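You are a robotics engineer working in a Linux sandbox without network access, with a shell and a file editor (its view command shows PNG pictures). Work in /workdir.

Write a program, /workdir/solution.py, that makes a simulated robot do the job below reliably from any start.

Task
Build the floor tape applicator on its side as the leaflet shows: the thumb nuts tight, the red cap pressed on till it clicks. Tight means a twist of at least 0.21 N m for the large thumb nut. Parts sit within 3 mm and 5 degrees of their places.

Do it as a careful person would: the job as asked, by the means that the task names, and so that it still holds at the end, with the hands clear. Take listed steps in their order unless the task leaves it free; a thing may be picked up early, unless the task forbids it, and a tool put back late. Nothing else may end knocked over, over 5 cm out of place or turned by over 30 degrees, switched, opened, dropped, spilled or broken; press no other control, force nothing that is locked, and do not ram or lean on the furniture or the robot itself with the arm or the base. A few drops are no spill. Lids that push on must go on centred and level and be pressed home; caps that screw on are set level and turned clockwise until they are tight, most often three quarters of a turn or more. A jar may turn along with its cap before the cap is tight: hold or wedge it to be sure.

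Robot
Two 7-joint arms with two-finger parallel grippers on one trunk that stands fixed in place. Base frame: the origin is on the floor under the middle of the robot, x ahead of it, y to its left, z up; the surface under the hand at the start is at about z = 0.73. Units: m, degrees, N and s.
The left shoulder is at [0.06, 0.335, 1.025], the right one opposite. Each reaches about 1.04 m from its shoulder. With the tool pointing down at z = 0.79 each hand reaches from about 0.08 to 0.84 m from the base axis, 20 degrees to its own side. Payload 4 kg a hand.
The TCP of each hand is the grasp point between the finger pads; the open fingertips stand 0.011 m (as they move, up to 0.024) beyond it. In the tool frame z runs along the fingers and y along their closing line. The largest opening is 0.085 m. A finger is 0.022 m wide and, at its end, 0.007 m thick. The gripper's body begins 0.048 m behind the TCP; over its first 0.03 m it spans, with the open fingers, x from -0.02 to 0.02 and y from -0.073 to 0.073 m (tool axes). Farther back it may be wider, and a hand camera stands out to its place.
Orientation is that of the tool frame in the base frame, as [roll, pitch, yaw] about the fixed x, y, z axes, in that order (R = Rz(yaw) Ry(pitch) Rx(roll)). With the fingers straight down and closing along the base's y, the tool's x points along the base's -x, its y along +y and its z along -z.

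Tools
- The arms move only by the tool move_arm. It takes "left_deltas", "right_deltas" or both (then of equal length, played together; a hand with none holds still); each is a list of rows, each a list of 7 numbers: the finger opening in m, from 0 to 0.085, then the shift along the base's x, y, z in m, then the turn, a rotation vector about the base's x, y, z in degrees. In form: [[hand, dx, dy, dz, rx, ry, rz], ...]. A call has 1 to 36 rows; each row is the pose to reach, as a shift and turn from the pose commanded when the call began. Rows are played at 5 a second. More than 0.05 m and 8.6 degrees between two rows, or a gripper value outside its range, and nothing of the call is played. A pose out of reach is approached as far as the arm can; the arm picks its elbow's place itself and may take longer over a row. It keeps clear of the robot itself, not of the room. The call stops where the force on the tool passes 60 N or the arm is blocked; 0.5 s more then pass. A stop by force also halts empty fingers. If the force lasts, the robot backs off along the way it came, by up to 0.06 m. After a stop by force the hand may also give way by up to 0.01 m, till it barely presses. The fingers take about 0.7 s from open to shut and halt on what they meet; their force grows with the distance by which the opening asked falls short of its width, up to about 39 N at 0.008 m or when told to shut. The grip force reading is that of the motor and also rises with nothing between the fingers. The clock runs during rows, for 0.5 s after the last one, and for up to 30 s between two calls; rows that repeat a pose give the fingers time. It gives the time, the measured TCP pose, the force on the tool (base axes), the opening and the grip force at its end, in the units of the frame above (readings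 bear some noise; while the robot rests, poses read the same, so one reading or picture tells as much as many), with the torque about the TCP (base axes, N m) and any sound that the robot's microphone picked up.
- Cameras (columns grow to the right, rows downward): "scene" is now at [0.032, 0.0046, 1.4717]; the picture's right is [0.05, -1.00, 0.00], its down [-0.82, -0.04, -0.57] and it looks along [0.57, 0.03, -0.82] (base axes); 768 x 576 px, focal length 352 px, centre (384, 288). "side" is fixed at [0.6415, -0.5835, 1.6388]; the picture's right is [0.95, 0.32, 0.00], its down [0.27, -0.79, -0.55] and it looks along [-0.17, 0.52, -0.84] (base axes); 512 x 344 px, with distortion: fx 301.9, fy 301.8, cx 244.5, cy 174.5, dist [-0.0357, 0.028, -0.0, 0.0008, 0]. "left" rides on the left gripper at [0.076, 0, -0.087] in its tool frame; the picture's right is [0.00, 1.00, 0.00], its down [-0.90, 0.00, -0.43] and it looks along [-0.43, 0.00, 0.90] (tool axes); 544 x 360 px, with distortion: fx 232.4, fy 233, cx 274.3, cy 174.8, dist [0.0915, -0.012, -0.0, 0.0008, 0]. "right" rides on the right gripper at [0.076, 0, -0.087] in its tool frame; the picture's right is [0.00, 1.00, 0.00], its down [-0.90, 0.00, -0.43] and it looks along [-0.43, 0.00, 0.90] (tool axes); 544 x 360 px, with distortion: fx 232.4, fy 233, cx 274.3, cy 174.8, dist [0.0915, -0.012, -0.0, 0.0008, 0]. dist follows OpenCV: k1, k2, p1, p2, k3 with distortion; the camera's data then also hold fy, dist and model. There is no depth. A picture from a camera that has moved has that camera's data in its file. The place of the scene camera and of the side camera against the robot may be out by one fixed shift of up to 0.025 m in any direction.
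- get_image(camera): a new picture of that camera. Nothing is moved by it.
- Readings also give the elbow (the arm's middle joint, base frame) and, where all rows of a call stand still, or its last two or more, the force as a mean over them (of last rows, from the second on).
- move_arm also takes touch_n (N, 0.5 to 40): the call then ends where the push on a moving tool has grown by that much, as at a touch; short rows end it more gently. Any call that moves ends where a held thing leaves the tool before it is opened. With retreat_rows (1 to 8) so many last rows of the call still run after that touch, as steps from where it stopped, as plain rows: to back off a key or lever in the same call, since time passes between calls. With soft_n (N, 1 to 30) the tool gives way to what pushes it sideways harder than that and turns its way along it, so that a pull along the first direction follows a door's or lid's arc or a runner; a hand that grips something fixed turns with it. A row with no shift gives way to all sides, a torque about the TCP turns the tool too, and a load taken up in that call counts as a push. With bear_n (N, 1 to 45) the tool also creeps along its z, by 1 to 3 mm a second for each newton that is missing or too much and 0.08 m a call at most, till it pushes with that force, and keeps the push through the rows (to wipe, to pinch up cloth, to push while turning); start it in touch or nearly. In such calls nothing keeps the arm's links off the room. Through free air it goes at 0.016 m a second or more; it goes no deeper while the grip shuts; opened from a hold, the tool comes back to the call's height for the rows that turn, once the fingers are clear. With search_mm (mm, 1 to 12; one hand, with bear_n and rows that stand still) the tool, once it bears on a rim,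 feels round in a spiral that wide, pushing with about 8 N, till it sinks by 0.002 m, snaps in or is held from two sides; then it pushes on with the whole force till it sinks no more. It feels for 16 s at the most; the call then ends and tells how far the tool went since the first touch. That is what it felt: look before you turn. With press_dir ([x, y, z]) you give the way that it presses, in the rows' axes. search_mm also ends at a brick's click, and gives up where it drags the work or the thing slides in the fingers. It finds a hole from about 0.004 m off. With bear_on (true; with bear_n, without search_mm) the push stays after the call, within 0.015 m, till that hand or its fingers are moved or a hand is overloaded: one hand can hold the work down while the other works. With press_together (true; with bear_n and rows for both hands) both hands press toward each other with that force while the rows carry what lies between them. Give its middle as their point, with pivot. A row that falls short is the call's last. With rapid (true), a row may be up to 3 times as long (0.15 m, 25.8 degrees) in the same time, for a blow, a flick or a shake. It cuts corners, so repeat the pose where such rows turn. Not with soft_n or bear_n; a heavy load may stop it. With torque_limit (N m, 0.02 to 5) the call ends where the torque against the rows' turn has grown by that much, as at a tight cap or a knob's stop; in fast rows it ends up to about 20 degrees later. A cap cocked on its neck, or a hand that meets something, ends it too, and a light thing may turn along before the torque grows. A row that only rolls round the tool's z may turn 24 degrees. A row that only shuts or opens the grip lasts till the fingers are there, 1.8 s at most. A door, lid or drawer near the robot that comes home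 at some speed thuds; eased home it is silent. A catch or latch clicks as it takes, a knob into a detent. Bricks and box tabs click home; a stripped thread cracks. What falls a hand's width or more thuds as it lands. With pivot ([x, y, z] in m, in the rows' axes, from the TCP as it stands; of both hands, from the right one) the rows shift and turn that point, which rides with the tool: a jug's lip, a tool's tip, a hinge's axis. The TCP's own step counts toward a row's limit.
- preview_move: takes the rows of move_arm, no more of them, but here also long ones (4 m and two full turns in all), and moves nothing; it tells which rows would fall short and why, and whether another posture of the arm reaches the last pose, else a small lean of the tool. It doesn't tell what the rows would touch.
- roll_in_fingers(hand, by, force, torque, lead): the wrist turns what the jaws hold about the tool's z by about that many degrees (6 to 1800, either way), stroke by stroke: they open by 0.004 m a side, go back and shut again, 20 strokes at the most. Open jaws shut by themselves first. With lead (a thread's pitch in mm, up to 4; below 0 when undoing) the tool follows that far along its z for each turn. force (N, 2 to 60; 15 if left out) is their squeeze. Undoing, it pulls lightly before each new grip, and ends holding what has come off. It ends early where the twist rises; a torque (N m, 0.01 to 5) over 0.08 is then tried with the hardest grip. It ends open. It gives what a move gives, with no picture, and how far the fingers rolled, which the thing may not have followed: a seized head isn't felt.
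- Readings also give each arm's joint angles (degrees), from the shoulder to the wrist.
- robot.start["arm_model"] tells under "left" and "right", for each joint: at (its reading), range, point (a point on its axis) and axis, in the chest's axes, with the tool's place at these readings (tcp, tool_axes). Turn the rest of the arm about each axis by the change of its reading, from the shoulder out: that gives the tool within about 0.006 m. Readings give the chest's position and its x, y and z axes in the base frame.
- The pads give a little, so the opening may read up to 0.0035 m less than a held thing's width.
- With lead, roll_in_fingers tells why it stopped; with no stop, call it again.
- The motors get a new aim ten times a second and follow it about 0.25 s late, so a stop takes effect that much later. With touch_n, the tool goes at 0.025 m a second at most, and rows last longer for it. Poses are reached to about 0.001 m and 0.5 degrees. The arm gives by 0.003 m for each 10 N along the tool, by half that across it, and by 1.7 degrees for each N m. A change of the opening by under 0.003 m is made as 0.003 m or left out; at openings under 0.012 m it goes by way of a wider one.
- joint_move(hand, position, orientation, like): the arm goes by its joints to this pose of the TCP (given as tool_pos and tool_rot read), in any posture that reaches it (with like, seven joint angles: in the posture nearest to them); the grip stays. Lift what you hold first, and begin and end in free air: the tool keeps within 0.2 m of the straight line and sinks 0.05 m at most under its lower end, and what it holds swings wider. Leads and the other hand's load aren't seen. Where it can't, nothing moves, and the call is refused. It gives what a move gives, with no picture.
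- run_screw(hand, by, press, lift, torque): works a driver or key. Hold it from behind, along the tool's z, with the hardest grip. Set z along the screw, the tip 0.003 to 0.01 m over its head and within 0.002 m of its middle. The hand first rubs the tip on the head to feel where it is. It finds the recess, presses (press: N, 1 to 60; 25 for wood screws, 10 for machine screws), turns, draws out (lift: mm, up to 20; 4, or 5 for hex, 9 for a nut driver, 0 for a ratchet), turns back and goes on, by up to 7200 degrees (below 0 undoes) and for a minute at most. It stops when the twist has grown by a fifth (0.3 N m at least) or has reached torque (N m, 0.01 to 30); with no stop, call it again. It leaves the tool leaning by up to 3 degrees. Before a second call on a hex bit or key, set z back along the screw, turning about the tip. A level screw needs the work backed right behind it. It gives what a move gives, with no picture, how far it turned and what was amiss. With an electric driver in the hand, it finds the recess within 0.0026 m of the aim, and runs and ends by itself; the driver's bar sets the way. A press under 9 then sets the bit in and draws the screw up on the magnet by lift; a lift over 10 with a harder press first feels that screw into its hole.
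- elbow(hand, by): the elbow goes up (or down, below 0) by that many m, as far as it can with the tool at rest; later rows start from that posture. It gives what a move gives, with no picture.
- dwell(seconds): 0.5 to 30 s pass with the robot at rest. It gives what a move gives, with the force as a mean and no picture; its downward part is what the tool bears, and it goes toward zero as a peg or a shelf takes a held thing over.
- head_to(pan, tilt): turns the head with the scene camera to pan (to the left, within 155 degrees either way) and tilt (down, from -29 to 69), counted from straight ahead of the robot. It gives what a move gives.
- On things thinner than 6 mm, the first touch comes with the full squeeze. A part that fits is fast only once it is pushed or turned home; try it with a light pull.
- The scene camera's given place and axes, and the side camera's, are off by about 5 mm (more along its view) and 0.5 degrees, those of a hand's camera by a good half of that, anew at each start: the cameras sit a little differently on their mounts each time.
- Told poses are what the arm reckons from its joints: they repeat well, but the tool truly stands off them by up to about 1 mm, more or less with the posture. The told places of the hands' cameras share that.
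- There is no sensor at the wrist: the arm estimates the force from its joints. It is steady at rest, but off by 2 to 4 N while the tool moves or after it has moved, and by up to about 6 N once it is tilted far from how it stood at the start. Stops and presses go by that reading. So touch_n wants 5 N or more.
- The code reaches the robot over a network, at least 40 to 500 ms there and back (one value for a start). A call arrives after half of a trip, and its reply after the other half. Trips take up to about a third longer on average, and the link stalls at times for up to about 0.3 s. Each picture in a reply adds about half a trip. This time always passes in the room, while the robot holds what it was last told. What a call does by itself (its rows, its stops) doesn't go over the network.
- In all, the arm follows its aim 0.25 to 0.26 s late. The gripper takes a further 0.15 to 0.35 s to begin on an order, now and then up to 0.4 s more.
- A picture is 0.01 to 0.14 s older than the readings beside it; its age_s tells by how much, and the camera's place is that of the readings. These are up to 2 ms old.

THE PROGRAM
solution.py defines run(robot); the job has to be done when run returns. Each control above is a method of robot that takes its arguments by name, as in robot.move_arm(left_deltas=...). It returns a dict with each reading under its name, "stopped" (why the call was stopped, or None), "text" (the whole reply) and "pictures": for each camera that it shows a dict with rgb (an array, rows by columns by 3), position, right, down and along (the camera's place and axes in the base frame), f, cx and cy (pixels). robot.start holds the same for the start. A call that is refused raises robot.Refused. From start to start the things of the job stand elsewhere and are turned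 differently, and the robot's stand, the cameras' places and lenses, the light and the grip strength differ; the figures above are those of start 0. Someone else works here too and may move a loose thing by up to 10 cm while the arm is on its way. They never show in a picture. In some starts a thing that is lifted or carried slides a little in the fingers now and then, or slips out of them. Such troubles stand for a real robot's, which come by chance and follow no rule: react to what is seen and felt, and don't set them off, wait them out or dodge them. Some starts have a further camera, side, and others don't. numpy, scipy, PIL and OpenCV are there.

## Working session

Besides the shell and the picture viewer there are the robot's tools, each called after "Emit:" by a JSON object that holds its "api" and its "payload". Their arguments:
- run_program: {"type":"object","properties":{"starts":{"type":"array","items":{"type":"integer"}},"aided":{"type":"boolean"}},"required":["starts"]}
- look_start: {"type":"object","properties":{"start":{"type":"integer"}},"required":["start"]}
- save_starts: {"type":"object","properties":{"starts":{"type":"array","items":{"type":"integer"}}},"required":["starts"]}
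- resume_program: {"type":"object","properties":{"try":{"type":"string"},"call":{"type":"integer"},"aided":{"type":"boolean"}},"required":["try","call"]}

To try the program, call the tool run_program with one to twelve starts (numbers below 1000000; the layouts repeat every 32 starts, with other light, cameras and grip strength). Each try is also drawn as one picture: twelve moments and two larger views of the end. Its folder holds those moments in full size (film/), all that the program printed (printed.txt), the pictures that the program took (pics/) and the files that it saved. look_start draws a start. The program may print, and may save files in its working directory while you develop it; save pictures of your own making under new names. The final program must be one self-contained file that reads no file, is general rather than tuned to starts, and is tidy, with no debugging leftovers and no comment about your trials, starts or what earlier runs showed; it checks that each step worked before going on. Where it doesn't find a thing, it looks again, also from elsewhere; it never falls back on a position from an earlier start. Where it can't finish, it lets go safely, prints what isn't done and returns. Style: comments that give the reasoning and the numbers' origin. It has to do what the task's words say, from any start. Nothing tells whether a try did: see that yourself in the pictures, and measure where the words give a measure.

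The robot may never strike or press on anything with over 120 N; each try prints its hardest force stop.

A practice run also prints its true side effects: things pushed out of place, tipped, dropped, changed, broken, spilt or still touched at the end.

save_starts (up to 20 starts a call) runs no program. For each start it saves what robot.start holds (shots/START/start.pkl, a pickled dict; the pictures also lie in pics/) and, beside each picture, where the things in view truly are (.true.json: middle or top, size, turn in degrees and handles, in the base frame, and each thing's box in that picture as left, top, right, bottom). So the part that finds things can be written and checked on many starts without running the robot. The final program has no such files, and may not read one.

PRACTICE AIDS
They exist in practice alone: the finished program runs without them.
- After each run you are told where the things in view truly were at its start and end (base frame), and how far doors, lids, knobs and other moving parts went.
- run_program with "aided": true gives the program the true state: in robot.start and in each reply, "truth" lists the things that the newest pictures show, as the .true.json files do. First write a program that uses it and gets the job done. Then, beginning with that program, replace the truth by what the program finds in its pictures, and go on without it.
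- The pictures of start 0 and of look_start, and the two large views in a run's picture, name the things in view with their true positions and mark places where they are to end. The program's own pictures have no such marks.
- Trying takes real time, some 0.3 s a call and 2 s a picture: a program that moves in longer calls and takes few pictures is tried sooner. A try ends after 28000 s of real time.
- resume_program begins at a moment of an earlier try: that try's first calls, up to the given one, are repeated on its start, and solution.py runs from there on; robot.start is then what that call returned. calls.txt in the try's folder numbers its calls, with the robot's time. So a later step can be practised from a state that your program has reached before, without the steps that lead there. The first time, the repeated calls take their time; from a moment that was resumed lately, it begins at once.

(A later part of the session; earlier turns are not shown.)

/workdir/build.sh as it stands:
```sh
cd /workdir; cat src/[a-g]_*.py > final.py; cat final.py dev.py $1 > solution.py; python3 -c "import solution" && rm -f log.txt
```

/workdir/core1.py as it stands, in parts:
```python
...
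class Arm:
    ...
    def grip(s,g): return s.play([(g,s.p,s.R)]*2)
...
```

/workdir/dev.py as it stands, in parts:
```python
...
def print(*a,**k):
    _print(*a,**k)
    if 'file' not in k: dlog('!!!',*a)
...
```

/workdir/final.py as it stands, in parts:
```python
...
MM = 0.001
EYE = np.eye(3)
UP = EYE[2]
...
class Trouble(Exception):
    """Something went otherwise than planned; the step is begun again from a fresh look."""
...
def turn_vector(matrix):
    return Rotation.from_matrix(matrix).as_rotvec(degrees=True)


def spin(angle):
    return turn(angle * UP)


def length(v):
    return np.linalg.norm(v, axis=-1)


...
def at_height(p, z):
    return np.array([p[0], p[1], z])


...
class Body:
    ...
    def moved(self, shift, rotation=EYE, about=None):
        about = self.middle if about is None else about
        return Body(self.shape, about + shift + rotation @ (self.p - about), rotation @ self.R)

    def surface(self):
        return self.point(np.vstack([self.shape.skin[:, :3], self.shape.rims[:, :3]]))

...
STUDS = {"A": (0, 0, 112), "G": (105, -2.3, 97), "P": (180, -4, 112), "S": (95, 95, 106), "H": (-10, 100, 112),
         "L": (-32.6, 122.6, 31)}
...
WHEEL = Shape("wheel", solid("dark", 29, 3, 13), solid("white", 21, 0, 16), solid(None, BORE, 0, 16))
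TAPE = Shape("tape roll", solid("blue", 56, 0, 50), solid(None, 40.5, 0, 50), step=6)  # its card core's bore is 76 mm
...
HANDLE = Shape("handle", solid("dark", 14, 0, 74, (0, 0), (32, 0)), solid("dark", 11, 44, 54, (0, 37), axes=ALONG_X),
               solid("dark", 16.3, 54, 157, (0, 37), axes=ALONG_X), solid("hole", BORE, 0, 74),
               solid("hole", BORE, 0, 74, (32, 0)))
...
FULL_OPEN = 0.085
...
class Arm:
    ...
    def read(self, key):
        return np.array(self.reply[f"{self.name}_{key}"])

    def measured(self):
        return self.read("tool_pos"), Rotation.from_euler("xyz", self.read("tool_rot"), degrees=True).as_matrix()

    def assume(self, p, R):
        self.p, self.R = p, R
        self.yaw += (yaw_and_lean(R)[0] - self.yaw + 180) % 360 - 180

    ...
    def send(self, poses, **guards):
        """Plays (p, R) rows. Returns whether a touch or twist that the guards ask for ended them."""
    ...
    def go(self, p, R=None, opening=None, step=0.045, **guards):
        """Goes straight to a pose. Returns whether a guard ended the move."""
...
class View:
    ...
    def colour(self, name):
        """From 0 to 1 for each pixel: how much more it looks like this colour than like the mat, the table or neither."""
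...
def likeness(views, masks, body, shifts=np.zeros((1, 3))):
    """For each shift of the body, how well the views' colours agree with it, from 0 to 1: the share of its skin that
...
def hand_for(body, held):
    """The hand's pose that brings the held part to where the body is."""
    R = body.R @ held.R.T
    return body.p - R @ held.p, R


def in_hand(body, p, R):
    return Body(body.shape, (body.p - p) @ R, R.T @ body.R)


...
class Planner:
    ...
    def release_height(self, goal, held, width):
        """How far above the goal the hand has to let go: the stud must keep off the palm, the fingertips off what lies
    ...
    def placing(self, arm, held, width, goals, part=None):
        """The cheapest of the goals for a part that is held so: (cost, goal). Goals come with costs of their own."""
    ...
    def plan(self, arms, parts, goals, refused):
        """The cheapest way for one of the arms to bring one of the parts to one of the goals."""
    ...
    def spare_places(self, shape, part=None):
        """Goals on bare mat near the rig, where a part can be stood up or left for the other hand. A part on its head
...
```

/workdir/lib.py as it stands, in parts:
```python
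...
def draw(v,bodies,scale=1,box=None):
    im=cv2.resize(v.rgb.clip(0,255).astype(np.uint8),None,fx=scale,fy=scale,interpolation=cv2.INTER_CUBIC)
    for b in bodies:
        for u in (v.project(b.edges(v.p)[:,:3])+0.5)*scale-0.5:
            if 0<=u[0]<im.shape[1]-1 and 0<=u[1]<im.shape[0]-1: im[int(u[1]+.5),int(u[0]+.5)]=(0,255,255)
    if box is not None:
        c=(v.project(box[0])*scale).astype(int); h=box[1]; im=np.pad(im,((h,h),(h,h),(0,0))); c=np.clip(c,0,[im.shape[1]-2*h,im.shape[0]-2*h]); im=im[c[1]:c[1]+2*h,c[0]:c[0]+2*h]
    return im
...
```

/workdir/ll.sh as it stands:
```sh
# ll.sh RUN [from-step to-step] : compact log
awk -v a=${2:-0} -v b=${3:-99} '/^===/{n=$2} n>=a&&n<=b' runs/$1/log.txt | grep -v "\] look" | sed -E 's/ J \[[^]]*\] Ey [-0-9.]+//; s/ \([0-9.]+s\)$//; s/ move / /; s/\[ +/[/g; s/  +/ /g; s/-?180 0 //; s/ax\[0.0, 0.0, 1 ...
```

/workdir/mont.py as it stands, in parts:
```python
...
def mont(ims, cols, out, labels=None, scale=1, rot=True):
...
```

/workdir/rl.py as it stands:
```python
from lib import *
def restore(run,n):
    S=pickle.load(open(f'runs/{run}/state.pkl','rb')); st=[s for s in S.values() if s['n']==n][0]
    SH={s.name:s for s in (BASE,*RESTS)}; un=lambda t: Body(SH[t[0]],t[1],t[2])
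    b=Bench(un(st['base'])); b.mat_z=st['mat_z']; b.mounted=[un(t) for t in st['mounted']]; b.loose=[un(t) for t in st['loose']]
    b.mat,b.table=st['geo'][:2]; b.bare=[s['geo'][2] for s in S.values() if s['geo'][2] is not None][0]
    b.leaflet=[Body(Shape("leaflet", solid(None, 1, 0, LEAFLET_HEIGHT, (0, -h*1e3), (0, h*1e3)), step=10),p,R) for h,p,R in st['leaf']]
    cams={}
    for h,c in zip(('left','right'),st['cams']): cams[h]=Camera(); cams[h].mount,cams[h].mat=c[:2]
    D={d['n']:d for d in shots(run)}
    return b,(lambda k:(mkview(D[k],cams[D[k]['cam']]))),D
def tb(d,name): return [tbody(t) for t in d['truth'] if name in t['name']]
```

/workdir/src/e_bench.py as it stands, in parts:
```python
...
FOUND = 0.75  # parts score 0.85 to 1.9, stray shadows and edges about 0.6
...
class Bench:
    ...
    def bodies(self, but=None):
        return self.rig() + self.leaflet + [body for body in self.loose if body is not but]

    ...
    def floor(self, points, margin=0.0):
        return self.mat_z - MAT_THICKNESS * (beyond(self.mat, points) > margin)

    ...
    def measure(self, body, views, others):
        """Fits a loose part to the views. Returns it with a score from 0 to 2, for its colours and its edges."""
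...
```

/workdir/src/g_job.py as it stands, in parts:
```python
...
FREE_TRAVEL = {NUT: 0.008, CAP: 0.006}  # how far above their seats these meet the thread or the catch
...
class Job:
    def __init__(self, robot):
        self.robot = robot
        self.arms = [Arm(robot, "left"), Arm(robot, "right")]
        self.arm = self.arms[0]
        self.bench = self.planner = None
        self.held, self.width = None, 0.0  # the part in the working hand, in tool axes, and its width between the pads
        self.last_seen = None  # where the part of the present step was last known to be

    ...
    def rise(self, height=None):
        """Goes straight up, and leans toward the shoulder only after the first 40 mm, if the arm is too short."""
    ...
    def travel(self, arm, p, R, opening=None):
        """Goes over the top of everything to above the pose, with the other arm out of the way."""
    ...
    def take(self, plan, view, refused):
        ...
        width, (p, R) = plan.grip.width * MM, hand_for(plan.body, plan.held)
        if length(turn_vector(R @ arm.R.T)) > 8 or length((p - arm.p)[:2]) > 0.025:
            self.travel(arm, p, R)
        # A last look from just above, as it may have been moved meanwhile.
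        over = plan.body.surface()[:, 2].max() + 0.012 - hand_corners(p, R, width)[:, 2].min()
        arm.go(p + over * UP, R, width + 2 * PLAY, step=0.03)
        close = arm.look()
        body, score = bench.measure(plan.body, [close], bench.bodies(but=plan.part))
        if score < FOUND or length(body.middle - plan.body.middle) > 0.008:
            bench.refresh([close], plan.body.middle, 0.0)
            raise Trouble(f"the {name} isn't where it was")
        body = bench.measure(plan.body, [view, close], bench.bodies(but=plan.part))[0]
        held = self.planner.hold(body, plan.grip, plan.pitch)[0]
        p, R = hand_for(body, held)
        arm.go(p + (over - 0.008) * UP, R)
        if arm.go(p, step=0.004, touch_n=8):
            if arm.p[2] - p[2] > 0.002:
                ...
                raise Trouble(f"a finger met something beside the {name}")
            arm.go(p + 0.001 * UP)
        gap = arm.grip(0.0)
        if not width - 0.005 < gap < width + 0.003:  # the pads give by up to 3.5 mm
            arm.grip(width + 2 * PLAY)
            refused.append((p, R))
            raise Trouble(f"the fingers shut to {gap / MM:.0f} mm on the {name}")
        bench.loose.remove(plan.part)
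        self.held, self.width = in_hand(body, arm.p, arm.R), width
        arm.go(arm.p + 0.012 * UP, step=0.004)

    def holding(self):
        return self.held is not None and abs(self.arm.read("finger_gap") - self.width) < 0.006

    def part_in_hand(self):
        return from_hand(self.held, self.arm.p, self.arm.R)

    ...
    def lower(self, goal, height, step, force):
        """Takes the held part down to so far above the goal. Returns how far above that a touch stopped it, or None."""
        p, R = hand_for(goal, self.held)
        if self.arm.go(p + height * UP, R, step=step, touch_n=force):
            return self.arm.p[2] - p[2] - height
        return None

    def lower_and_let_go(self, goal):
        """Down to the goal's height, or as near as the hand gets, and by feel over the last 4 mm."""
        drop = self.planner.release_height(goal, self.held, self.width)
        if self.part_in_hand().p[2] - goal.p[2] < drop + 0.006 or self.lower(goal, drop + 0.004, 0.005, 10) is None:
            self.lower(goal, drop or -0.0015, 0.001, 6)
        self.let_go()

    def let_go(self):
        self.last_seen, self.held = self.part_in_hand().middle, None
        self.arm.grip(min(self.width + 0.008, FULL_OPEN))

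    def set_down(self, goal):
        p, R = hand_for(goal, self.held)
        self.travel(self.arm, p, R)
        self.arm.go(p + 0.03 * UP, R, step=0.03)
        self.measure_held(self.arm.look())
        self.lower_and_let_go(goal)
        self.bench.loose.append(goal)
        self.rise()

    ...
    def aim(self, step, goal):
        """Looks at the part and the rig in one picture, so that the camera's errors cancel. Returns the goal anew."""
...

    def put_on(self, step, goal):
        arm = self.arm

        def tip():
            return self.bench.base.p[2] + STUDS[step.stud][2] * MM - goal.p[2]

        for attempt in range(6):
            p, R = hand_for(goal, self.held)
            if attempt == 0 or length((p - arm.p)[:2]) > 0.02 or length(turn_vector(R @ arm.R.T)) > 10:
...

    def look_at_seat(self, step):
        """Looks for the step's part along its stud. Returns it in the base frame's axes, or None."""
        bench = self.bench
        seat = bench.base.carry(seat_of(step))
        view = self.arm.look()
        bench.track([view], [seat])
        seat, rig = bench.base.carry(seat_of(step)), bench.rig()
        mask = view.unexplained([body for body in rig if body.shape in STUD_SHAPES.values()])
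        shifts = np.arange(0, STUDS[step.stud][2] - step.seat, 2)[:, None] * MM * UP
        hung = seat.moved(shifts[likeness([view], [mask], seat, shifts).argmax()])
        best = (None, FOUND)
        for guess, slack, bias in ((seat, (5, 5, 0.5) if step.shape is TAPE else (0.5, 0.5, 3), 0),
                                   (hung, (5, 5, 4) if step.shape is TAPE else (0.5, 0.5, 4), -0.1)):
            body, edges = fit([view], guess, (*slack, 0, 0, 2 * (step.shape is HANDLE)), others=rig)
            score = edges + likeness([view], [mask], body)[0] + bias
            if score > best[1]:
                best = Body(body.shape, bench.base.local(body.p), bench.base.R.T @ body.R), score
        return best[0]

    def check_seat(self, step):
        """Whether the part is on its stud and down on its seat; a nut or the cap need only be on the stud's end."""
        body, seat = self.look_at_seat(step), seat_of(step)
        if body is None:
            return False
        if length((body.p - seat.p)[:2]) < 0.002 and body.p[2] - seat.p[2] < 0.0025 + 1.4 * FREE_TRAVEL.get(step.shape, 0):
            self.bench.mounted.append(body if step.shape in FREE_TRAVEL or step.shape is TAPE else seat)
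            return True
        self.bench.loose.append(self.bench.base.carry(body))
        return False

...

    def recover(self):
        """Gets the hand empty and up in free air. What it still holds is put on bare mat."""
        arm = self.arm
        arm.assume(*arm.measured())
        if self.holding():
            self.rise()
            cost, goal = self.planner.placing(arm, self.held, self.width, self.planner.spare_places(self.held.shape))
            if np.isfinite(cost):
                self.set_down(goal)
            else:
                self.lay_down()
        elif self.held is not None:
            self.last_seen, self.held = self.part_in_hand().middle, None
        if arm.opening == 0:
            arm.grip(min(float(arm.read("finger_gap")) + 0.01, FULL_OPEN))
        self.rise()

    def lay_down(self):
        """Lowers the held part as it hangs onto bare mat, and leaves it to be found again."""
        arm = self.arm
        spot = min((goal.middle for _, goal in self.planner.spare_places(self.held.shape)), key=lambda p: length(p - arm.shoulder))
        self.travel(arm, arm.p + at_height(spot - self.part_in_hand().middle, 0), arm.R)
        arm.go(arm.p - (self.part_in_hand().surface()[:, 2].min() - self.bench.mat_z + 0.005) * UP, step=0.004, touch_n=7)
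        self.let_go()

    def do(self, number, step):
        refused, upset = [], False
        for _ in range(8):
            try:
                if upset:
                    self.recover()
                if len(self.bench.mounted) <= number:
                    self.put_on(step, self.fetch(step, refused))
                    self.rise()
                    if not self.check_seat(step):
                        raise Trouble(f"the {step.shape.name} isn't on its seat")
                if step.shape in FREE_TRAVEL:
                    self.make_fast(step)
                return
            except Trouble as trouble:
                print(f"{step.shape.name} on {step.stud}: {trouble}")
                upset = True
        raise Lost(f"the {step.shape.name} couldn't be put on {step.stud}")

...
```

```bash
cd /workdir && cat > t26.py <<'E'
from rl import *
b,V,D=restore('018_start0',6); ims=[]
for n in (177,189):
    v=V(n); P=min([o for o in b.loose if o.shape is WHEEL],key=lambda o:-o.p[1])
    r,q=b.measure(P,[v],b.bodies(but=P)); print(likeness([v],[v.free],r))
    ims+=[draw(v,[r] if n==177 else [],1.5), cv2.resize(np.dstack([v.colour('dark')*255,v.colour('white')*255,v.free*100]).astype(np.uint8),None,fx=1.5,fy=1.5)]
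mont(ims,2,'v/a.png',scale=0.8)
E
OMP_NUM_THREADS=1 python3 t26.py
```

```text
[0.3]
[0.]
```

View /workdir/v/a.png

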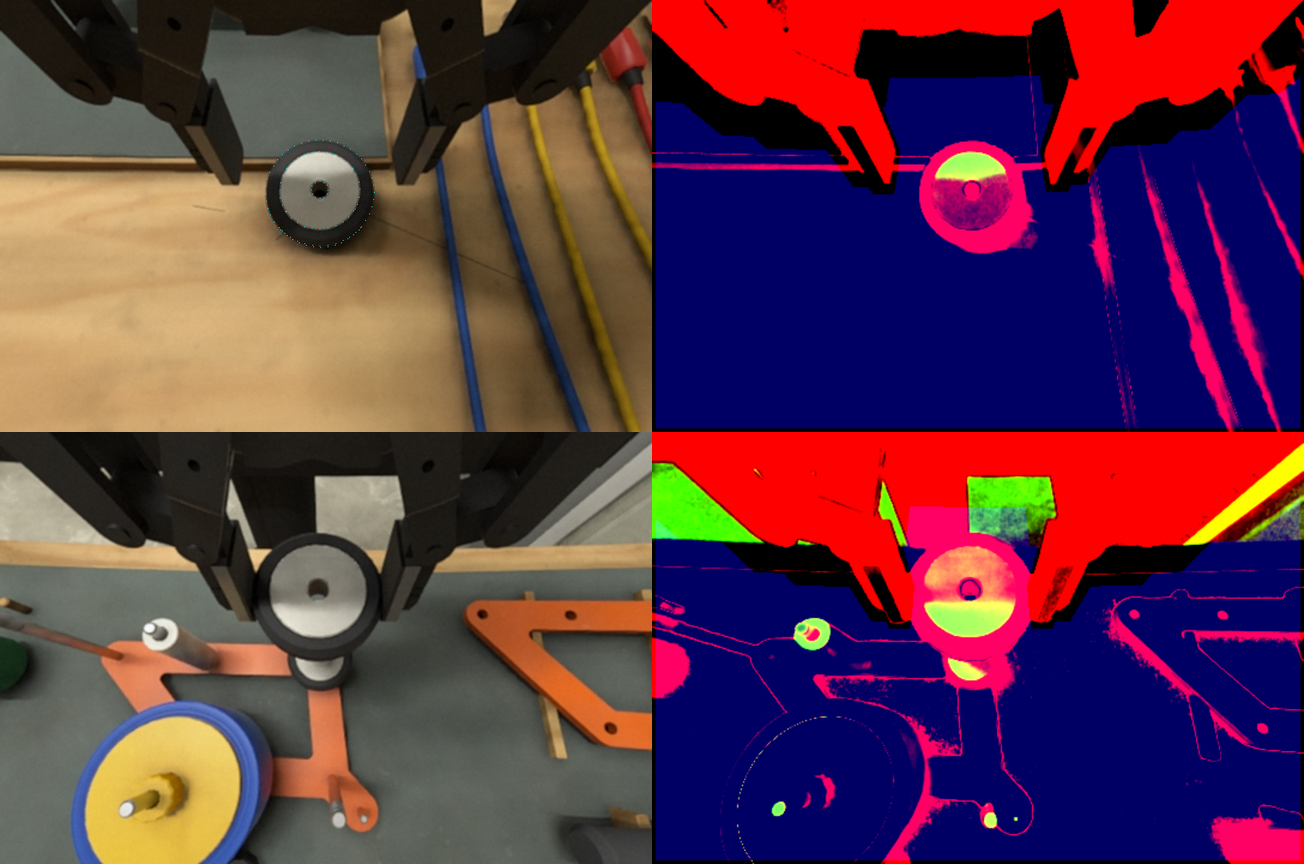

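```bash
cd /workdir && python3 - <<'E'
p='src/g_job.py'; s=open(p).read()
s=s.replace('''        if score < FOUND or length(body.middle - plan.body.middle) > 0.008:''','''        if score < FOUND - 0.2 or length(body.middle - plan.body.middle) > 0.008:  # the hand's shadow dulls colours''')
a=s.index("    def lower_and_let_go(self, goal):"); b=s.index("    def let_go(self):")
s=s[:a]+'''    def lower_home(self, goal):
        """Down to the goal, or as near as the hand gets, by feel over the last 4 mm. Returns whether it got there."""
        drop = self.planner.release_height(goal, self.held, self.width)
        if self.part_in_hand().p[2] - goal.p[2] < drop + 0.006 or self.lower(goal, drop + 0.004, 0.005, 10) is None:
            self.lower(goal, drop or -0.0015, 0.001, 6)
        return self.part_in_hand().p[2] - goal.p[2] < drop + 0.0045

'''+s[b:]
s=s.replace('''        self.lower_and_let_go(goal)
        self.bench.loose.append(goal)''','''        self.lower_home(goal)
        self.let_go()
        self.bench.loose.append(goal)''')
a=s.index("    def put_on(self, step, goal):"); b=s.index("    def look_at_seat(self, step):")
s=s[:a]+'''    def bring_over(self, step, goal):
        """Brings the part to 3 mm over the stud's end, correcting its aim till a look no longer changes that much.

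        Returns the goal as last seen and the height of the stud's end above it.
        """
        arm, close = self.arm, False
        for _ in range(8):
            p, R = hand_for(goal, self.held)
            tip = self.bench.base.p[2] + STUDS[step.stud][2] * MM - goal.p[2]
            if length((p - arm.p)[:2]) > 0.02 or length(turn_vector(R @ arm.R.T)) > 10 or close is None:
                self.travel(arm, p, R)
                close = False
            elif close and length(p + (tip + 0.006) * UP - arm.p) < 0.004:
                arm.go(p + (tip + 0.003) * UP, R, step=0.002)
                return goal, tip
            else:
                arm.go(p + (tip + 0.006) * UP, R, step=0.005)
                close = True
            goal = self.aim(step, goal)
        raise Trouble(f"the {step.shape.name} doesn't keep still over its stud")

    def put_on(self, step, goal):
        arm = self.arm
        for attempt in range(5):
            goal, tip = self.bring_over(step, goal)
            # The stud's chamfer takes up 1.5 mm. A stop within 3 mm of its end means that the part sits on it.
            depth = min(0.007, tip - 0.002)
            short = self.lower(goal, tip - depth, 0.001, 6)
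            if short is not None and depth - short < 0.003 and step.shape is not TAPE:
                # The touch tells the part's height in the fingers, which the picture tells least well.
                self.held = in_hand(self.part_in_hand().moved((depth - short - 0.0005) * UP), arm.p, arm.R)
                if attempt == 0 or not self.feel_for_stud():
                    arm.go(arm.p + 0.006 * UP, step=0.003)
                    continue
                goal = goal.moved(at_height(self.part_in_hand().p - goal.p, 0))
            if self.lower_home(goal) or self.jiggle(goal):
                self.let_go()
                return
            arm.go(arm.p + (goal.p[2] + tip + 0.006 - self.part_in_hand().p[2]) * UP, step=0.005)
        raise Trouble(f"the {step.shape.name} doesn't go on its stud")

    def feel_for_stud(self):
        arm, before = self.arm, self.arm.p
        arm.send([(arm.p, arm.R)] * 3, bear_n=7, search_mm=4, press_dir=[0, 0, -1])
        return before[2] - arm.p[2] > 0.003

    def jiggle(self, goal):
        """Frees a part that has stuck on its way down, under a light push. Returns whether it then got to the goal."""
        arm, rows = self.arm, []
        for angle in range(0, 721, 40):
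            # The handle is turned to and fro on its stud, so that its second hole finds the pin.
            about = spin(3.5 * np.sin(np.radians(angle / 2)) * (goal.shape is HANDLE))
            circle = (spin(angle)[:, 0] - EYE[0] * (angle % 720 == 0)) * MM
            rows.append((goal.p + about @ (arm.p - goal.p) + circle, about @ arm.R))
        arm.send(rows, bear_n=8, press_dir=[0, 0, -1])
        return self.lower_home(goal.moved(at_height(self.part_in_hand().p - goal.p, 0)))

'''+s[b:]
s=s.replace(" > 10 or close is None:"," > 10:")
open(p,'w').write(s)
E
python3 mkres.py 018_start0 3 5; cat >> res.py <<'E'
_so=seat_of
def seat_of(step):
    b=_so(step)
    return b.moved(np.array([0.0,0.003,0])) if step.shape is TAPE else b
E
./build.sh res.py
```

```text
resume from call 108
```

```bash
cd /workdir && tail -5 res.py > x.py; python3 mkres.py 014_start0 3 5; cat x.py | tail -4 >> res.py; ./build.sh res.py
```

```text
resume from call 109
```

Emit:
{"api": "resume_program", "payload": {"try": "014_start0", "call": 109, "aided": true}}

```text
start 0: the program ran to its end; ended at 359 s after 64 calls; force stops 0; side effects: none; picture: runs/019_start0/film.png
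truly, at the start (base frame, m): applicator wheel middle [0.72, 0.432, 0.743], turned -86.0 degrees; applicator wheel middle [0.682, 0.314, 0.748], turned -172.0 degrees; axle spacer middle [0.686, 0.247, 0.761], turned -58.0 degrees; pressure roller middle [0.442, -0.18, 0.777], turned 92.0 degrees; guide roller middle [0.381, -0.235, 0.777], turned 75.0 degrees; spool disc middle [0.578, -0.23, 0.75], turned -90.0 degrees; blue court tape roll middle [0.425, -0.363, 0.765], turned -4.0 degrees; spool hub middle [0.625, -0.384, 0.765], turned 79.0 degrees; applicator handle middle [0.573, 0.364, 0.777], turned -90.0 degrees; side frame middle [0.446, 0.345, 0.752], turned -90.0 degrees; steel washer middle [0.668, 0.005, 0.749], turned -90.0 degrees; steel washer middle [0.668, -0.05, 0.749], turned -90.0 degrees; steel washer middle [0.668, -0.105, 0.749], turned -90.0 degrees; large thumb nut middle [0.605, 0.039, 0.747], turned 105.0 degrees; large thumb nut middle [0.656, -0.215, 0.747], turned 109.0 degrees; large thumb nut middle [0.668, -0.301, 0.747], turned -90.0 degrees
truly, at the end (base frame, m): applicator wheel middle [0.72, 0.432, 0.743], turned -86.0 degrees; applicator wheel middle [0.438, 0.1, 0.76], turned -155.0 degrees; axle spacer middle [0.438, 0.099, 0.789], turned -46.0 degrees; pressure roller middle [0.442, -0.18, 0.777], turned 92.0 degrees; guide roller middle [0.436, -0.005, 0.789], turned -1.0 degrees; spool disc middle [0.533, 0.006, 0.762], turned -60.0 degrees; blue court tape roll middle [0.534, 0.005, 0.781], turned 27.0 degrees; spool hub middle [0.534, 0.005, 0.801], turned 110.0 degrees; applicator handle middle [0.573, 0.364, 0.777], turned -90.0 degrees; side frame middle [0.446, 0.345, 0.752], turned -90.0 degrees; steel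 washer middle [0.668, 0.005, 0.749], turned -90.0 degrees; steel washer middle [0.668, -0.05, 0.749], turned -90.0 degrees; steel washer middle [0.668, -0.105, 0.749], turned -90.0 degrees; large thumb nut middle [0.605, 0.039, 0.747], turned 105.0 degrees; large thumb nut middle [0.656, -0.215, 0.747], turned 109.0 degrees; large thumb nut middle [0.668, -0.301, 0.747], turned -90.0 degrees
Stopped: dev stop. Not done: spool hub on S, wheel on A, handle on H, pressure roller on P, side frame on A, washer on A, washer on P, washer on H, red cap on S, thumb nut on A, thumb nut on P, thumb nut on H
```

```bash
cd /workdir && ./ll.sh 019_start0 3 3 | tail -3;  ./ll.sh 019_start0 5 5 | sed -n 18,50p
```

```text
[129] t272.3 r [575.7 29.7 901.2] [120] F [-0.1 0.1 0.8] Tz 0.17 g 27.1 0.1 
 # track [438.3 100.1 740.3] -89.98 q0.90 
 # look_at_seat (array([-0.5, 0.8, -0.2]), 'err [0.1 -0.4 0.1] T0 y27.0')
 # track [438.3 100. 740.4] -89.97 q0.88 
[166] t342.9 r [533.2 5.9 910.3] [120] F [-0.6 -1.8 -0.6] Tz 0.29 g 23.5 39.0 
[167] t346.1 r [533.8 5.3 899.7] [120] F [-0.3 -0.9 0.7] Tz 0.3 g 23.5 38.2 {'touch_n': 6} 
[168] t349.4 r [533.5 5. 841.7] [120] F [-1.5 -0.9 1.3] Tz 0.12 g 23.5 38.6 {'touch_n': 10} 
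[169] t351.5 r [533.9 5.3 837.1] [120] F [-0.4 -1.8 3.3] Tz 0.1 g 23.5 39.0 {'touch_n': 6} 
[170] t353.0 r [533.7 4.9 836. ] [120] F [-0.6 1.6 0.6] Tz 0.2 g 30.5 0.1 
[171] t355.0 r [533.1 5.8 898.4] [120] F [0.3 -0.4 -1.6] Tz 0.18 g 30.5 0.1 
 # track [438.3 100. 740.5] -89.97 q0.88 
 # look_at_seat (array([0.2, 0.4, -0.6]), 'err [-0.3 -0.1 -0.6] T0 y110.0')
!!! Stopped: dev stop. Not done: spool hub on S, wheel on A, handle on H, pressure roller on P, side frame on A, washer on A, washer on P, washer on H, red cap on S, thumb nut on A, thumb nu
[173] t359.2 r [299.9 -380.5 1000.4] [90] F [0.5 1.3 -0.5] Tz 0.11 g 85.2 0.0 
```

```bash
cd /workdir && python3 - <<'E'
p='src/g_job.py'; s=open(p).read()
s=s.replace('''        if length((body.p - seat.p)[:2]) < 0.002 and body.p[2] - seat.p[2] < 0.0025 + 1.4 * FREE_TRAVEL.get(step.shape, 0):
            self.bench.mounted.append(body if step.shape in FREE_TRAVEL or step.shape is TAPE else seat)''','''        beside = 0.0035 if step.shape is TAPE else 0.002  # the hub's tapered end will centre the roll
        if length((body.p - seat.p)[:2]) < beside and body.p[2] - seat.p[2] < 0.0025 + 1.4 * FREE_TRAVEL.get(step.shape, 0):
            self.bench.mounted.append(body if step.shape in FREE_TRAVEL else seat)''')
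open(p,'w').write(s)
E
python3 mkres.py 018_start0 7; ./build.sh res.py
```

```text
resume from call 197
```

Emit:
{"api": "resume_program", "payload": {"try": "018_start0", "call": 197, "aided": true}}

```text
start 0: the program crashed; ended at 425 s after 13 calls; force stops 0; side effects: taper handle is still touched; picture: runs/020_start0/film.png
truly, at the start (base frame, m): applicator wheel middle [0.72, 0.432, 0.743], turned -86.0 degrees; applicator wheel middle [0.682, 0.314, 0.748], turned -172.0 degrees; axle spacer middle [0.686, 0.247, 0.761], turned -58.0 degrees; pressure roller middle [0.442, -0.18, 0.777], turned 92.0 degrees; guide roller middle [0.381, -0.235, 0.777], turned 75.0 degrees; spool disc middle [0.578, -0.23, 0.75], turned -90.0 degrees; blue court tape roll middle [0.425, -0.363, 0.765], turned -4.0 degrees; spool hub middle [0.625, -0.384, 0.765], turned 79.0 degrees; applicator handle middle [0.573, 0.364, 0.777], turned -90.0 degrees; side frame middle [0.446, 0.345, 0.752], turned -90.0 degrees; steel washer middle [0.668, 0.005, 0.749], turned -90.0 degrees; steel washer middle [0.668, -0.05, 0.749], turned -90.0 degrees; steel washer middle [0.668, -0.105, 0.749], turned -90.0 degrees; large thumb nut middle [0.605, 0.039, 0.747], turned 105.0 degrees; large thumb nut middle [0.656, -0.215, 0.747], turned 109.0 degrees; large thumb nut middle [0.668, -0.301, 0.747], turned -90.0 degrees
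truly, at the end (base frame, m): applicator wheel middle [0.725, 0.428, 0.743], turned -90.0 degrees; applicator wheel middle [0.438, 0.099, 0.76], turned -158.0 degrees; axle spacer middle [0.438, 0.099, 0.789], turned -53.0 degrees; pressure roller middle [0.442, -0.18, 0.777], turned 92.0 degrees; guide roller middle [0.431, -0.005, 0.789], turned -3.0 degrees; spool disc middle [0.528, 0.0, 0.762], turned -63.0 degrees; blue court tape roll middle [0.424, -0.364, 0.765], turned -3.0 degrees; spool hub middle [0.589, 0.051, 0.765], turned -179.0 degrees; applicator handle middle [0.587, 0.16, 0.912], turned 45.0 degrees; side frame middle [0.446, 0.345, 0.752], turned -90.0 degrees; steel washer middle [0.668, 0.005, 0.749], turned -90.0 degrees; steel washer middle [0.668, -0.05, 0.749], turned -90.0 degrees; steel washer middle [0.668, -0.105, 0.749], turned -90.0 degrees; large thumb nut middle [0.612, 0.036, 0.747], turned 109.0 degrees; large thumb nut middle [0.656, -0.215, 0.747], turned 109.0 degrees; large thumb nut middle [0.668, -0.301, 0.747], turned -90.0 degrees
handle on H: the left arm fell short by 45 mm and 1 degrees
handle on H: the base frame can't be made out
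Traceback (most recent call last):
  File "solution.py", line 1703, in run
    try: _run(_Robot(robot))
         ~~~~^^^^^^^^^^^^^^^
  File "solution.py", line 1634, in run
    Job(robot).run()
    ~~~~~~~~~~~~~~^^
  File "solution.py", line 1620, in run
    self.do(done, step)
    ~~~~~~~^^^^^^^^^^^^
  File "solution.py", line 1719, in <lambda>
    Job.do=lambda s,n,step:_d2(s,n,step) if n>=_ST['n'] else None
                           ~~~^^^^^^^^^^
  File "solution.py", line 1694, in _ddo
    _do(self,n,step)
    ~~~^^^^^^^^^^^^^
  File "solution.py", line 1598, in do
    self.recover()
    ~~~~~~~~~~~~^^
  File "solution.py", line 1578, in recover
    self.lay_down()
    ~~~~~~~~~~~~~^^
  File "solution.py", line 1588, in lay_down
    spot = min((goal.middle for _, goal in self.planner.spare_places(self.held.shape)), key=lambda p: length(p - arm.shoulder))
ValueError: min() iterable argument is empty
```

```bash
cd /workdir && ./ll.sh 020_start0 7 13 | grep -v "^\[.*Tz [-0-9.]* g [0-9.]* [0-9.]* $" | cut -c1-170
```

```text
=== 7 handle H call 197 t398.3
 # choose handle [568.8 362.8 777.6] ax[-0.0, -0.0, 1.0] left pitch 0 cost 0.40 direct True 
!!! handle on H: the left arm fell short by 45 mm and 1 degrees
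 # choose handle [568.8 362.8 777.6] ax[-0.0, -0.0, 1.0] left pitch 0 cost 0.40 direct True 
 # choose handle [573.2 362.9 777.6] ax[-0.0, 0.0, 1.0] left pitch 0 cost 0.40 direct True err [0.2 -1.1 0.6] T0 y-90.0
[204] t411.0 l [572.6 409.2 813.4] [90] F [-0.3 0.6 0.4] Tz -0.04 g 40.1 0.1 {'touch_n': 8} 
 # take held [25. 0. 72.9] ax[0.0, 0.0, -1.0]
 # measure_held q1.61 [25.7 -0.2 73.4] ax[0.002, 0.004, -1.0] err [1. -0.7 0.3] T0 y45.0
!!! handle on H: the base frame can't be made out
```

```bash
cd /workdir && ls runs/020_start0; head -3 runs/018_start0/calls.txt; paste runs/018_start0/calls.txt runs/020_start0/calls.txt | sed -n '105,135p;195,200p'; ./ll.sh 020_start0 | head -5
```

```text
calls.txt
film
film.png
log.txt
pics
printed.txt
shots.pkl
solution.py
state.pkl
1 2.9 s joint_move
2 4.0 s move_arm
3 7.4 s joint_move
105 224.8 s move_arm	105 224.8 s move_arm
106 228.1 s move_arm	106 228.1 s move_arm
107 230.1 s move_arm	107 230.1 s move_arm
108 231.6 s move_arm	108 231.6 s move_arm
109 233.7 s move_arm	109 233.7 s move_arm
110 236.8 s move_arm	110 236.8 s move_arm
111 239.2 s move_arm	111 239.2 s move_arm
112 239.6 s get_image	112 239.6 s get_image
113 242.1 s move_arm	113 242.1 s move_arm
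114 242.5 s get_image	114 242.5 s get_image
115 243.9 s move_arm	115 243.9 s move_arm
116 245.7 s move_arm	116 245.7 s move_arm
117 247.4 s move_arm	117 247.4 s move_arm
118 249.1 s move_arm	118 249.1 s move_arm
119 251.4 s move_arm	119 250.8 s move_arm
120 254.7 s move_arm	120 254.1 s move_arm
121 255.1 s get_image	121 254.5 s get_image
122 257.4 s move_arm	122 256.9 s move_arm
123 257.9 s get_image	123 257.3 s get_image
124 259.6 s move_arm	124 259.0 s move_arm
125 262.7 s move_arm	125 262.1 s move_arm
126 266.7 s move_arm	126 266.1 s move_arm
127 268.6 s move_arm	127 268.0 s move_arm
128 270.3 s move_arm	128 270.4 s move_arm
129 272.3 s move_arm	129 272.3 s move_arm
130 272.7 s get_image	130 272.8 s get_image
131 277.1 s move_arm	131 277.1 s move_arm
132 280.4 s move_arm	132 280.6 s move_arm
133 280.8 s get_image	133 281.0 s get_image
134 283.1 s move_arm	134 283.3 s move_arm
135 283.5 s get_image	135 283.7 s get_image
195 398.6 s move_arm	195 394.3 s move_arm
196 400.3 s move_arm	196 396.4 s move_arm
197 402.2 s move_arm	197 398.3 s move_arm
198 402.6 s get_image	198 402.1 s move_arm
199 406.9 s move_arm	199 403.8 s move_arm
200 409.7 s elbow	200 404.3 s get_image
=== 7 handle H call 197 t398.3
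 # choose handle [568.8 362.8 777.6] ax[-0.0, -0.0, 1.0] left pitch 0 cost 0.40 direct True 
[198] t402.1 l [572.1 409.6 946.5] [-179 0 87] F [0.4 1.3 1.2] Tz 0.1 g 58.1 0.1 
!!! handle on H: the left arm fell short by 45 mm and 1 degrees
 # choose handle [568.8 362.8 777.6] ax[-0.0, -0.0, 1.0] left pitch 0 cost 0.40 direct True 
```

View /workdir/runs/020_start0/film.png

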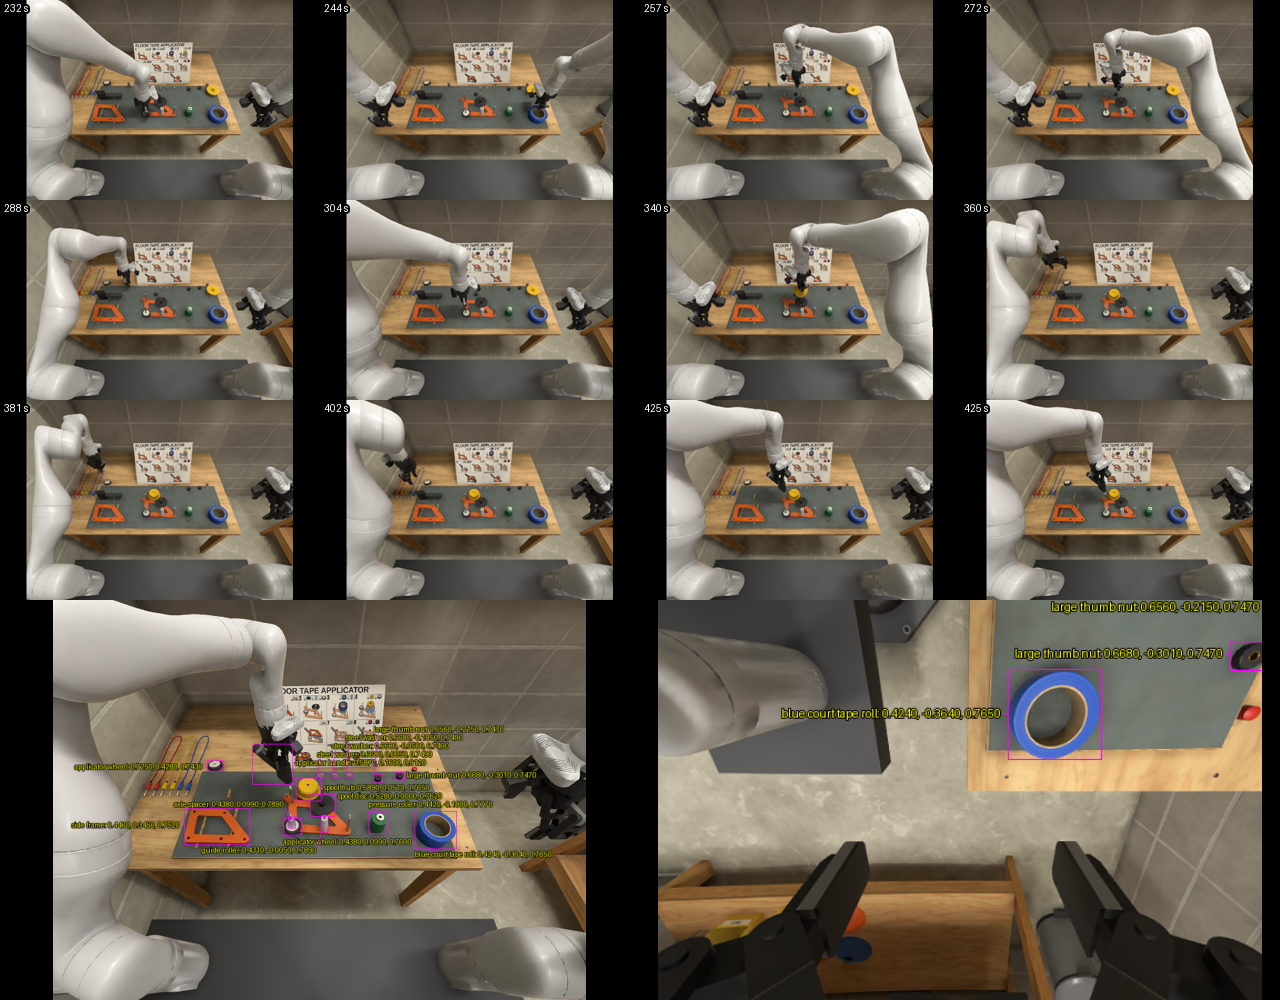

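```bash
cd /workdir && grep -n "torque_limit" -B6 -A10 exp4.py | head -50
```

```text
9-    try:
10-        a.go([0.4337,-0.1806,0.8815]); a.go([0.4337,-0.1806,0.866],step=0.001,ease=False,touch_n=6); z=T(b,a)
11-        if a.p[2]>0.875: a.play([(a.g,a.p,a.R)]*3,bear_n=6,search_mm=3); z=T(b,a)
12-        for i in range(12):
13-            a.grip(0.038); j=a.read('joint angles')[6]; y=a.yaw; roll(a,130-j,24 if i%2 else 16); a.yaw=y+130-j; J(a); a.grip(0); J(a); z=T(b,a)
14-            if z>0.8455:
15:                y=a.yaw; r=roll(a,-260,24 if i%2 else 16,1.25,torque_limit=0.2); J(a); z=T(b,a)
16-            else:
17-                for k in range(26):
18-                    r=roll(a,-10,5,1.25); log('   Tz',a.read('wrist_torque')[2])
19-                    if k%2: z=T(b,a)
20-                    if abs(a.read('wrist_torque')[2])>0.45: return
21-                if i>8: return
22-    finally: b.save()
```

```bash
cd /workdir && grep -n "def roll" -A8 exp*.py core1.py | head -24; python3 - <<'E'
p='src/g_job.py'; s=open(p).read()
a=s.index("    def recover(self):"); b=s.index("    def do(self, number, step):")
s=s[:a]+'''    def recover(self):
        """Gets the hand empty and up in free air. What it still holds is put on bare mat, or else where it came from."""
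        arm = self.arm
        arm.assume(*arm.measured())
        if self.holding():
            self.rise()
            goals = self.planner.spare_places(self.held.shape) or [(0, self.taken_from)]
            cost, goal = self.planner.placing(arm, self.held, self.width, goals)
            if np.isfinite(cost):
                self.set_down(goal)
            else:
                self.lay_down(min((goal.middle for _, goal in goals), key=lambda p: length(p - arm.shoulder)))
        elif self.held is not None:
            self.last_seen, self.held = self.part_in_hand().middle, None
        if arm.opening == 0:
            arm.grip(min(float(arm.read("finger_gap")) + 0.01, FULL_OPEN))
        self.rise()

    def lay_down(self, spot):
        """Lowers the held part as it hangs, and leaves it to be found again."""
        arm = self.arm
        self.travel(arm, arm.p + at_height(spot - self.part_in_hand().middle, 0), arm.R)
        lowest = self.part_in_hand().surface()[:, 2].min()
        arm.go(arm.p - (lowest - self.bench.floor(spot) + 0.005) * UP, step=0.004, touch_n=7)
        self.let_go()

'''+s[b:]
s=s.replace('''        self.held, self.width = in_hand(body, arm.p, arm.R), width
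''','''        self.held, self.width, self.taken_from = in_hand(body, arm.p, arm.R), width, body
''')
s=s.replace('''        self.last_seen = None  # where''','''        self.taken_from = None
        self.last_seen = None  # where''')
open(p,'w').write(s)
E
./build.sh
```

```text
exp4.py:4:def roll(a,by,step=24,lead=0,**k):
exp4.py-5-    n=int(np.ceil(abs(by)/step)); t=np.arange(1,n+1)/n
exp4.py-6-    return a.play([(a.g,a.p+[0,0,lead*MM*by*x/360],Rz(by*x)@a.R) for x in t],**k)
exp4.py-7-def run(robot):
exp4.py-8-    b=Bot(robot); a=b.R; a.g=0.0; a.yaw=-90; a.sync()
exp4.py-9-    try:
exp4.py-10-        a.go([0.4337,-0.1806,0.8815]); a.go([0.4337,-0.1806,0.866],step=0.001,ease=False,touch_n=6); z=T(b,a)
exp4.py-11-        if a.p[2]>0.875: a.play([(a.g,a.p,a.R)]*3,bear_n=6,search_mm=3); z=T(b,a)
exp4.py-12-        for i in range(12):
```

Emit:
{"api": "run_program", "payload": {"starts": [0,4], "aided": true}}

```text
start 0: the program ran to its end; ended at 650 s after 308 calls; force stops 0; side effects: none; picture: runs/021_start0/film.png
truly, at the start (base frame, m): applicator wheel middle [0.72, 0.432, 0.743], turned -86.0 degrees; applicator wheel middle [0.682, 0.314, 0.748], turned -172.0 degrees; axle spacer middle [0.686, 0.247, 0.761], turned -58.0 degrees; pressure roller middle [0.442, -0.18, 0.777], turned 92.0 degrees; guide roller middle [0.381, -0.235, 0.777], turned 75.0 degrees; spool disc middle [0.578, -0.23, 0.75], turned -90.0 degrees; blue court tape roll middle [0.425, -0.363, 0.765], turned -4.0 degrees; spool hub middle [0.625, -0.384, 0.765], turned 79.0 degrees; applicator handle middle [0.573, 0.364, 0.777], turned -90.0 degrees; side frame middle [0.446, 0.345, 0.752], turned -90.0 degrees; steel washer middle [0.668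, 0.005, 0.749], turned -90.0 degrees; steel washer middle [0.668, -0.05, 0.749], turned -90.0 degrees; steel washer middle [0.668, -0.105, 0.749], turned -90.0 degrees; large thumb nut middle [0.605, 0.039, 0.747], turned 105.0 degrees; large thumb nut middle [0.656, -0.215, 0.747], turned 109.0 degrees; large thumb nut middle [0.668, -0.301, 0.747], turned -90.0 degrees
truly, at the end (base frame, m): applicator wheel middle [0.72, 0.432, 0.743], turned -86.0 degrees; applicator wheel middle [0.437, 0.1, 0.76], turned -155.0 degrees; axle spacer middle [0.438, 0.099, 0.789], turned -49.0 degrees; pressure roller middle [0.442, -0.18, 0.777], turned 92.0 degrees; guide roller middle [0.436, -0.005, 0.789], turned 2.0 degrees; spool disc middle [0.533, 0.005, 0.762], turned -59.0 degrees; blue court tape roll middle [0.534, 0.006, 0.781], turned 27.0 degrees; spool hub middle [0.625, -0.384, 0.765], turned 79.0 degrees; applicator handle middle [0.573, 0.364, 0.777], turned -90.0 degrees; side frame middle [0.446, 0.345, 0.752], turned -90.0 degrees; steel washer middle [0.668, 0.005, 0.749], turned -90.0 degrees; steel washer middle [0.668, -0.05, 0.749], turned -90.0 degrees; steel washer middle [0.668, -0.105, 0.749], turned -90.0 degrees; large thumb nut middle [0.605, 0.039, 0.747], turned 105.0 degrees; large thumb nut middle [0.656, -0.215, 0.747], turned 109.0 degrees; large thumb nut middle [0.668, -0.301, 0.747], turned -90.0 degrees
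spacer on A: the spacer isn't on its seat
spacer on A: there is no room to grip the spacer
spacer on A: there is no room to grip the spacer
spacer on A: there is no room to grip the spacer
spacer on A: there is no room to grip the spacer
spacer on A: there is no room to grip the spacer
spacer on A: there is no room to grip the spacer
spacer on A: there is no room to grip the spacer
Stopped: the spacer couldn't be put on A. Not done: spacer on A, spool hub on S, wheel on A, handle on H, pressure roller on P, side frame on A, washer on A, washer on P, washer on H, red cap on S, thumb nut on A, thumb nut on P, thumb nut on H

start 4: the program ran to its end; ended at 848 s after 449 calls; force stops 0; side effects: none; picture: runs/021_start4/film.png
truly, at the start (base frame, m): applicator wheel middle [0.645, 0.096, 0.748], turned -3.0 degrees; applicator wheel middle [0.668, 0.289, 0.748], turned 5.0 degrees; axle spacer middle [0.684, 0.202, 0.761], turned -38.0 degrees; pressure roller middle [0.473, -0.235, 0.777], turned -90.0 degrees; guide roller middle [0.386, -0.18, 0.777], turned 105.0 degrees; spool disc middle [0.567, -0.284, 0.75], turned 85.0 degrees; blue court tape roll middle [0.391, -0.366, 0.765], turned -67.0 degrees; spool hub middle [0.578, -0.405, 0.765], turned -90.0 degrees; applicator handle middle [0.573, 0.314, 0.777], turned -90.0 degrees; side frame middle [0.446, 0.295, 0.752], turned -90.0 degrees; steel washer middle [0.668, -0.045, 0.749], turned -90.0 degrees; steel washer middle [0.668, -0.1, 0.749], turned -90.0 degrees; steel washer middle [0.668, -0.155, 0.749], turned -90.0 degrees; large thumb nut middle [0.684, -0.203, 0.747], turned -37.0 degrees; large thumb nut middle [0.653, -0.287, 0.747], turned -172.0 degrees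; large thumb nut middle [0.668, -0.351, 0.747], turned -90.0 degrees
truly, at the end (base frame, m): applicator wheel middle [0.438, 0.049, 0.76], turned 11.0 degrees; applicator wheel middle [0.438, 0.049, 0.818], turned 19.0 degrees; axle spacer middle [0.438, 0.049, 0.789], turned -23.0 degrees; pressure roller middle [0.434, -0.13, 0.789], turned -105.0 degrees; guide roller middle [0.436, -0.055, 0.789], turned -157.0 degrees; spool disc middle [0.532, -0.045, 0.762], turned 114.0 degrees; blue court tape roll middle [0.532, -0.044, 0.781], turned -33.0 degrees; spool hub middle [0.532, -0.045, 0.801], turned -60.0 degrees; applicator handle middle [0.587, 0.111, 0.789], turned 46.0 degrees; side frame middle [0.485, -0.036, 0.83], turned -90.0 degrees; steel washer middle [0.434, -0.131, 0.835], turned -91.0 degrees; steel washer middle [0.599, -0.166, 0.741], turned 60.0 degrees; steel washer middle [0.438, 0.049, 0.835], turned 150.0 degrees; large thumb nut middle [0.684, -0.203, 0.747], turned -37.0 degrees; large thumb nut middle [0.653, -0.287, 0.747], turned -172.0 degrees; large thumb nut middle [0.668, -0.351, 0.747], turned -90.0 degrees
guide roller on G: the right arm was stopped: stopped in row 5 (right hand): the held thing left the tool; the commanded pose is now the measured one
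washer on P: the washer has slid too far in the fingers
washer on H: the fingers shut to 0 mm on the washer
washer on H: the fingers shut to 0 mm on the washer
washer on H: the fingers shut to 0 mm on the washer
washer on H: the fingers shut to 0 mm on the washer
washer on H: the right arm was stopped: stopped in row 2 (right hand): the held thing left the tool; the commanded pose is now the measured one
washer on H: the fingers shut to 0 mm on the washer
washer on H: the fingers shut to 0 mm on the washer
washer on H: the fingers shut to 0 mm on the washer
Stopped: the washer couldn't be put on H. Not done: washer on H, red cap on S, thumb nut on A, thumb nut on P, thumb nut on H
```

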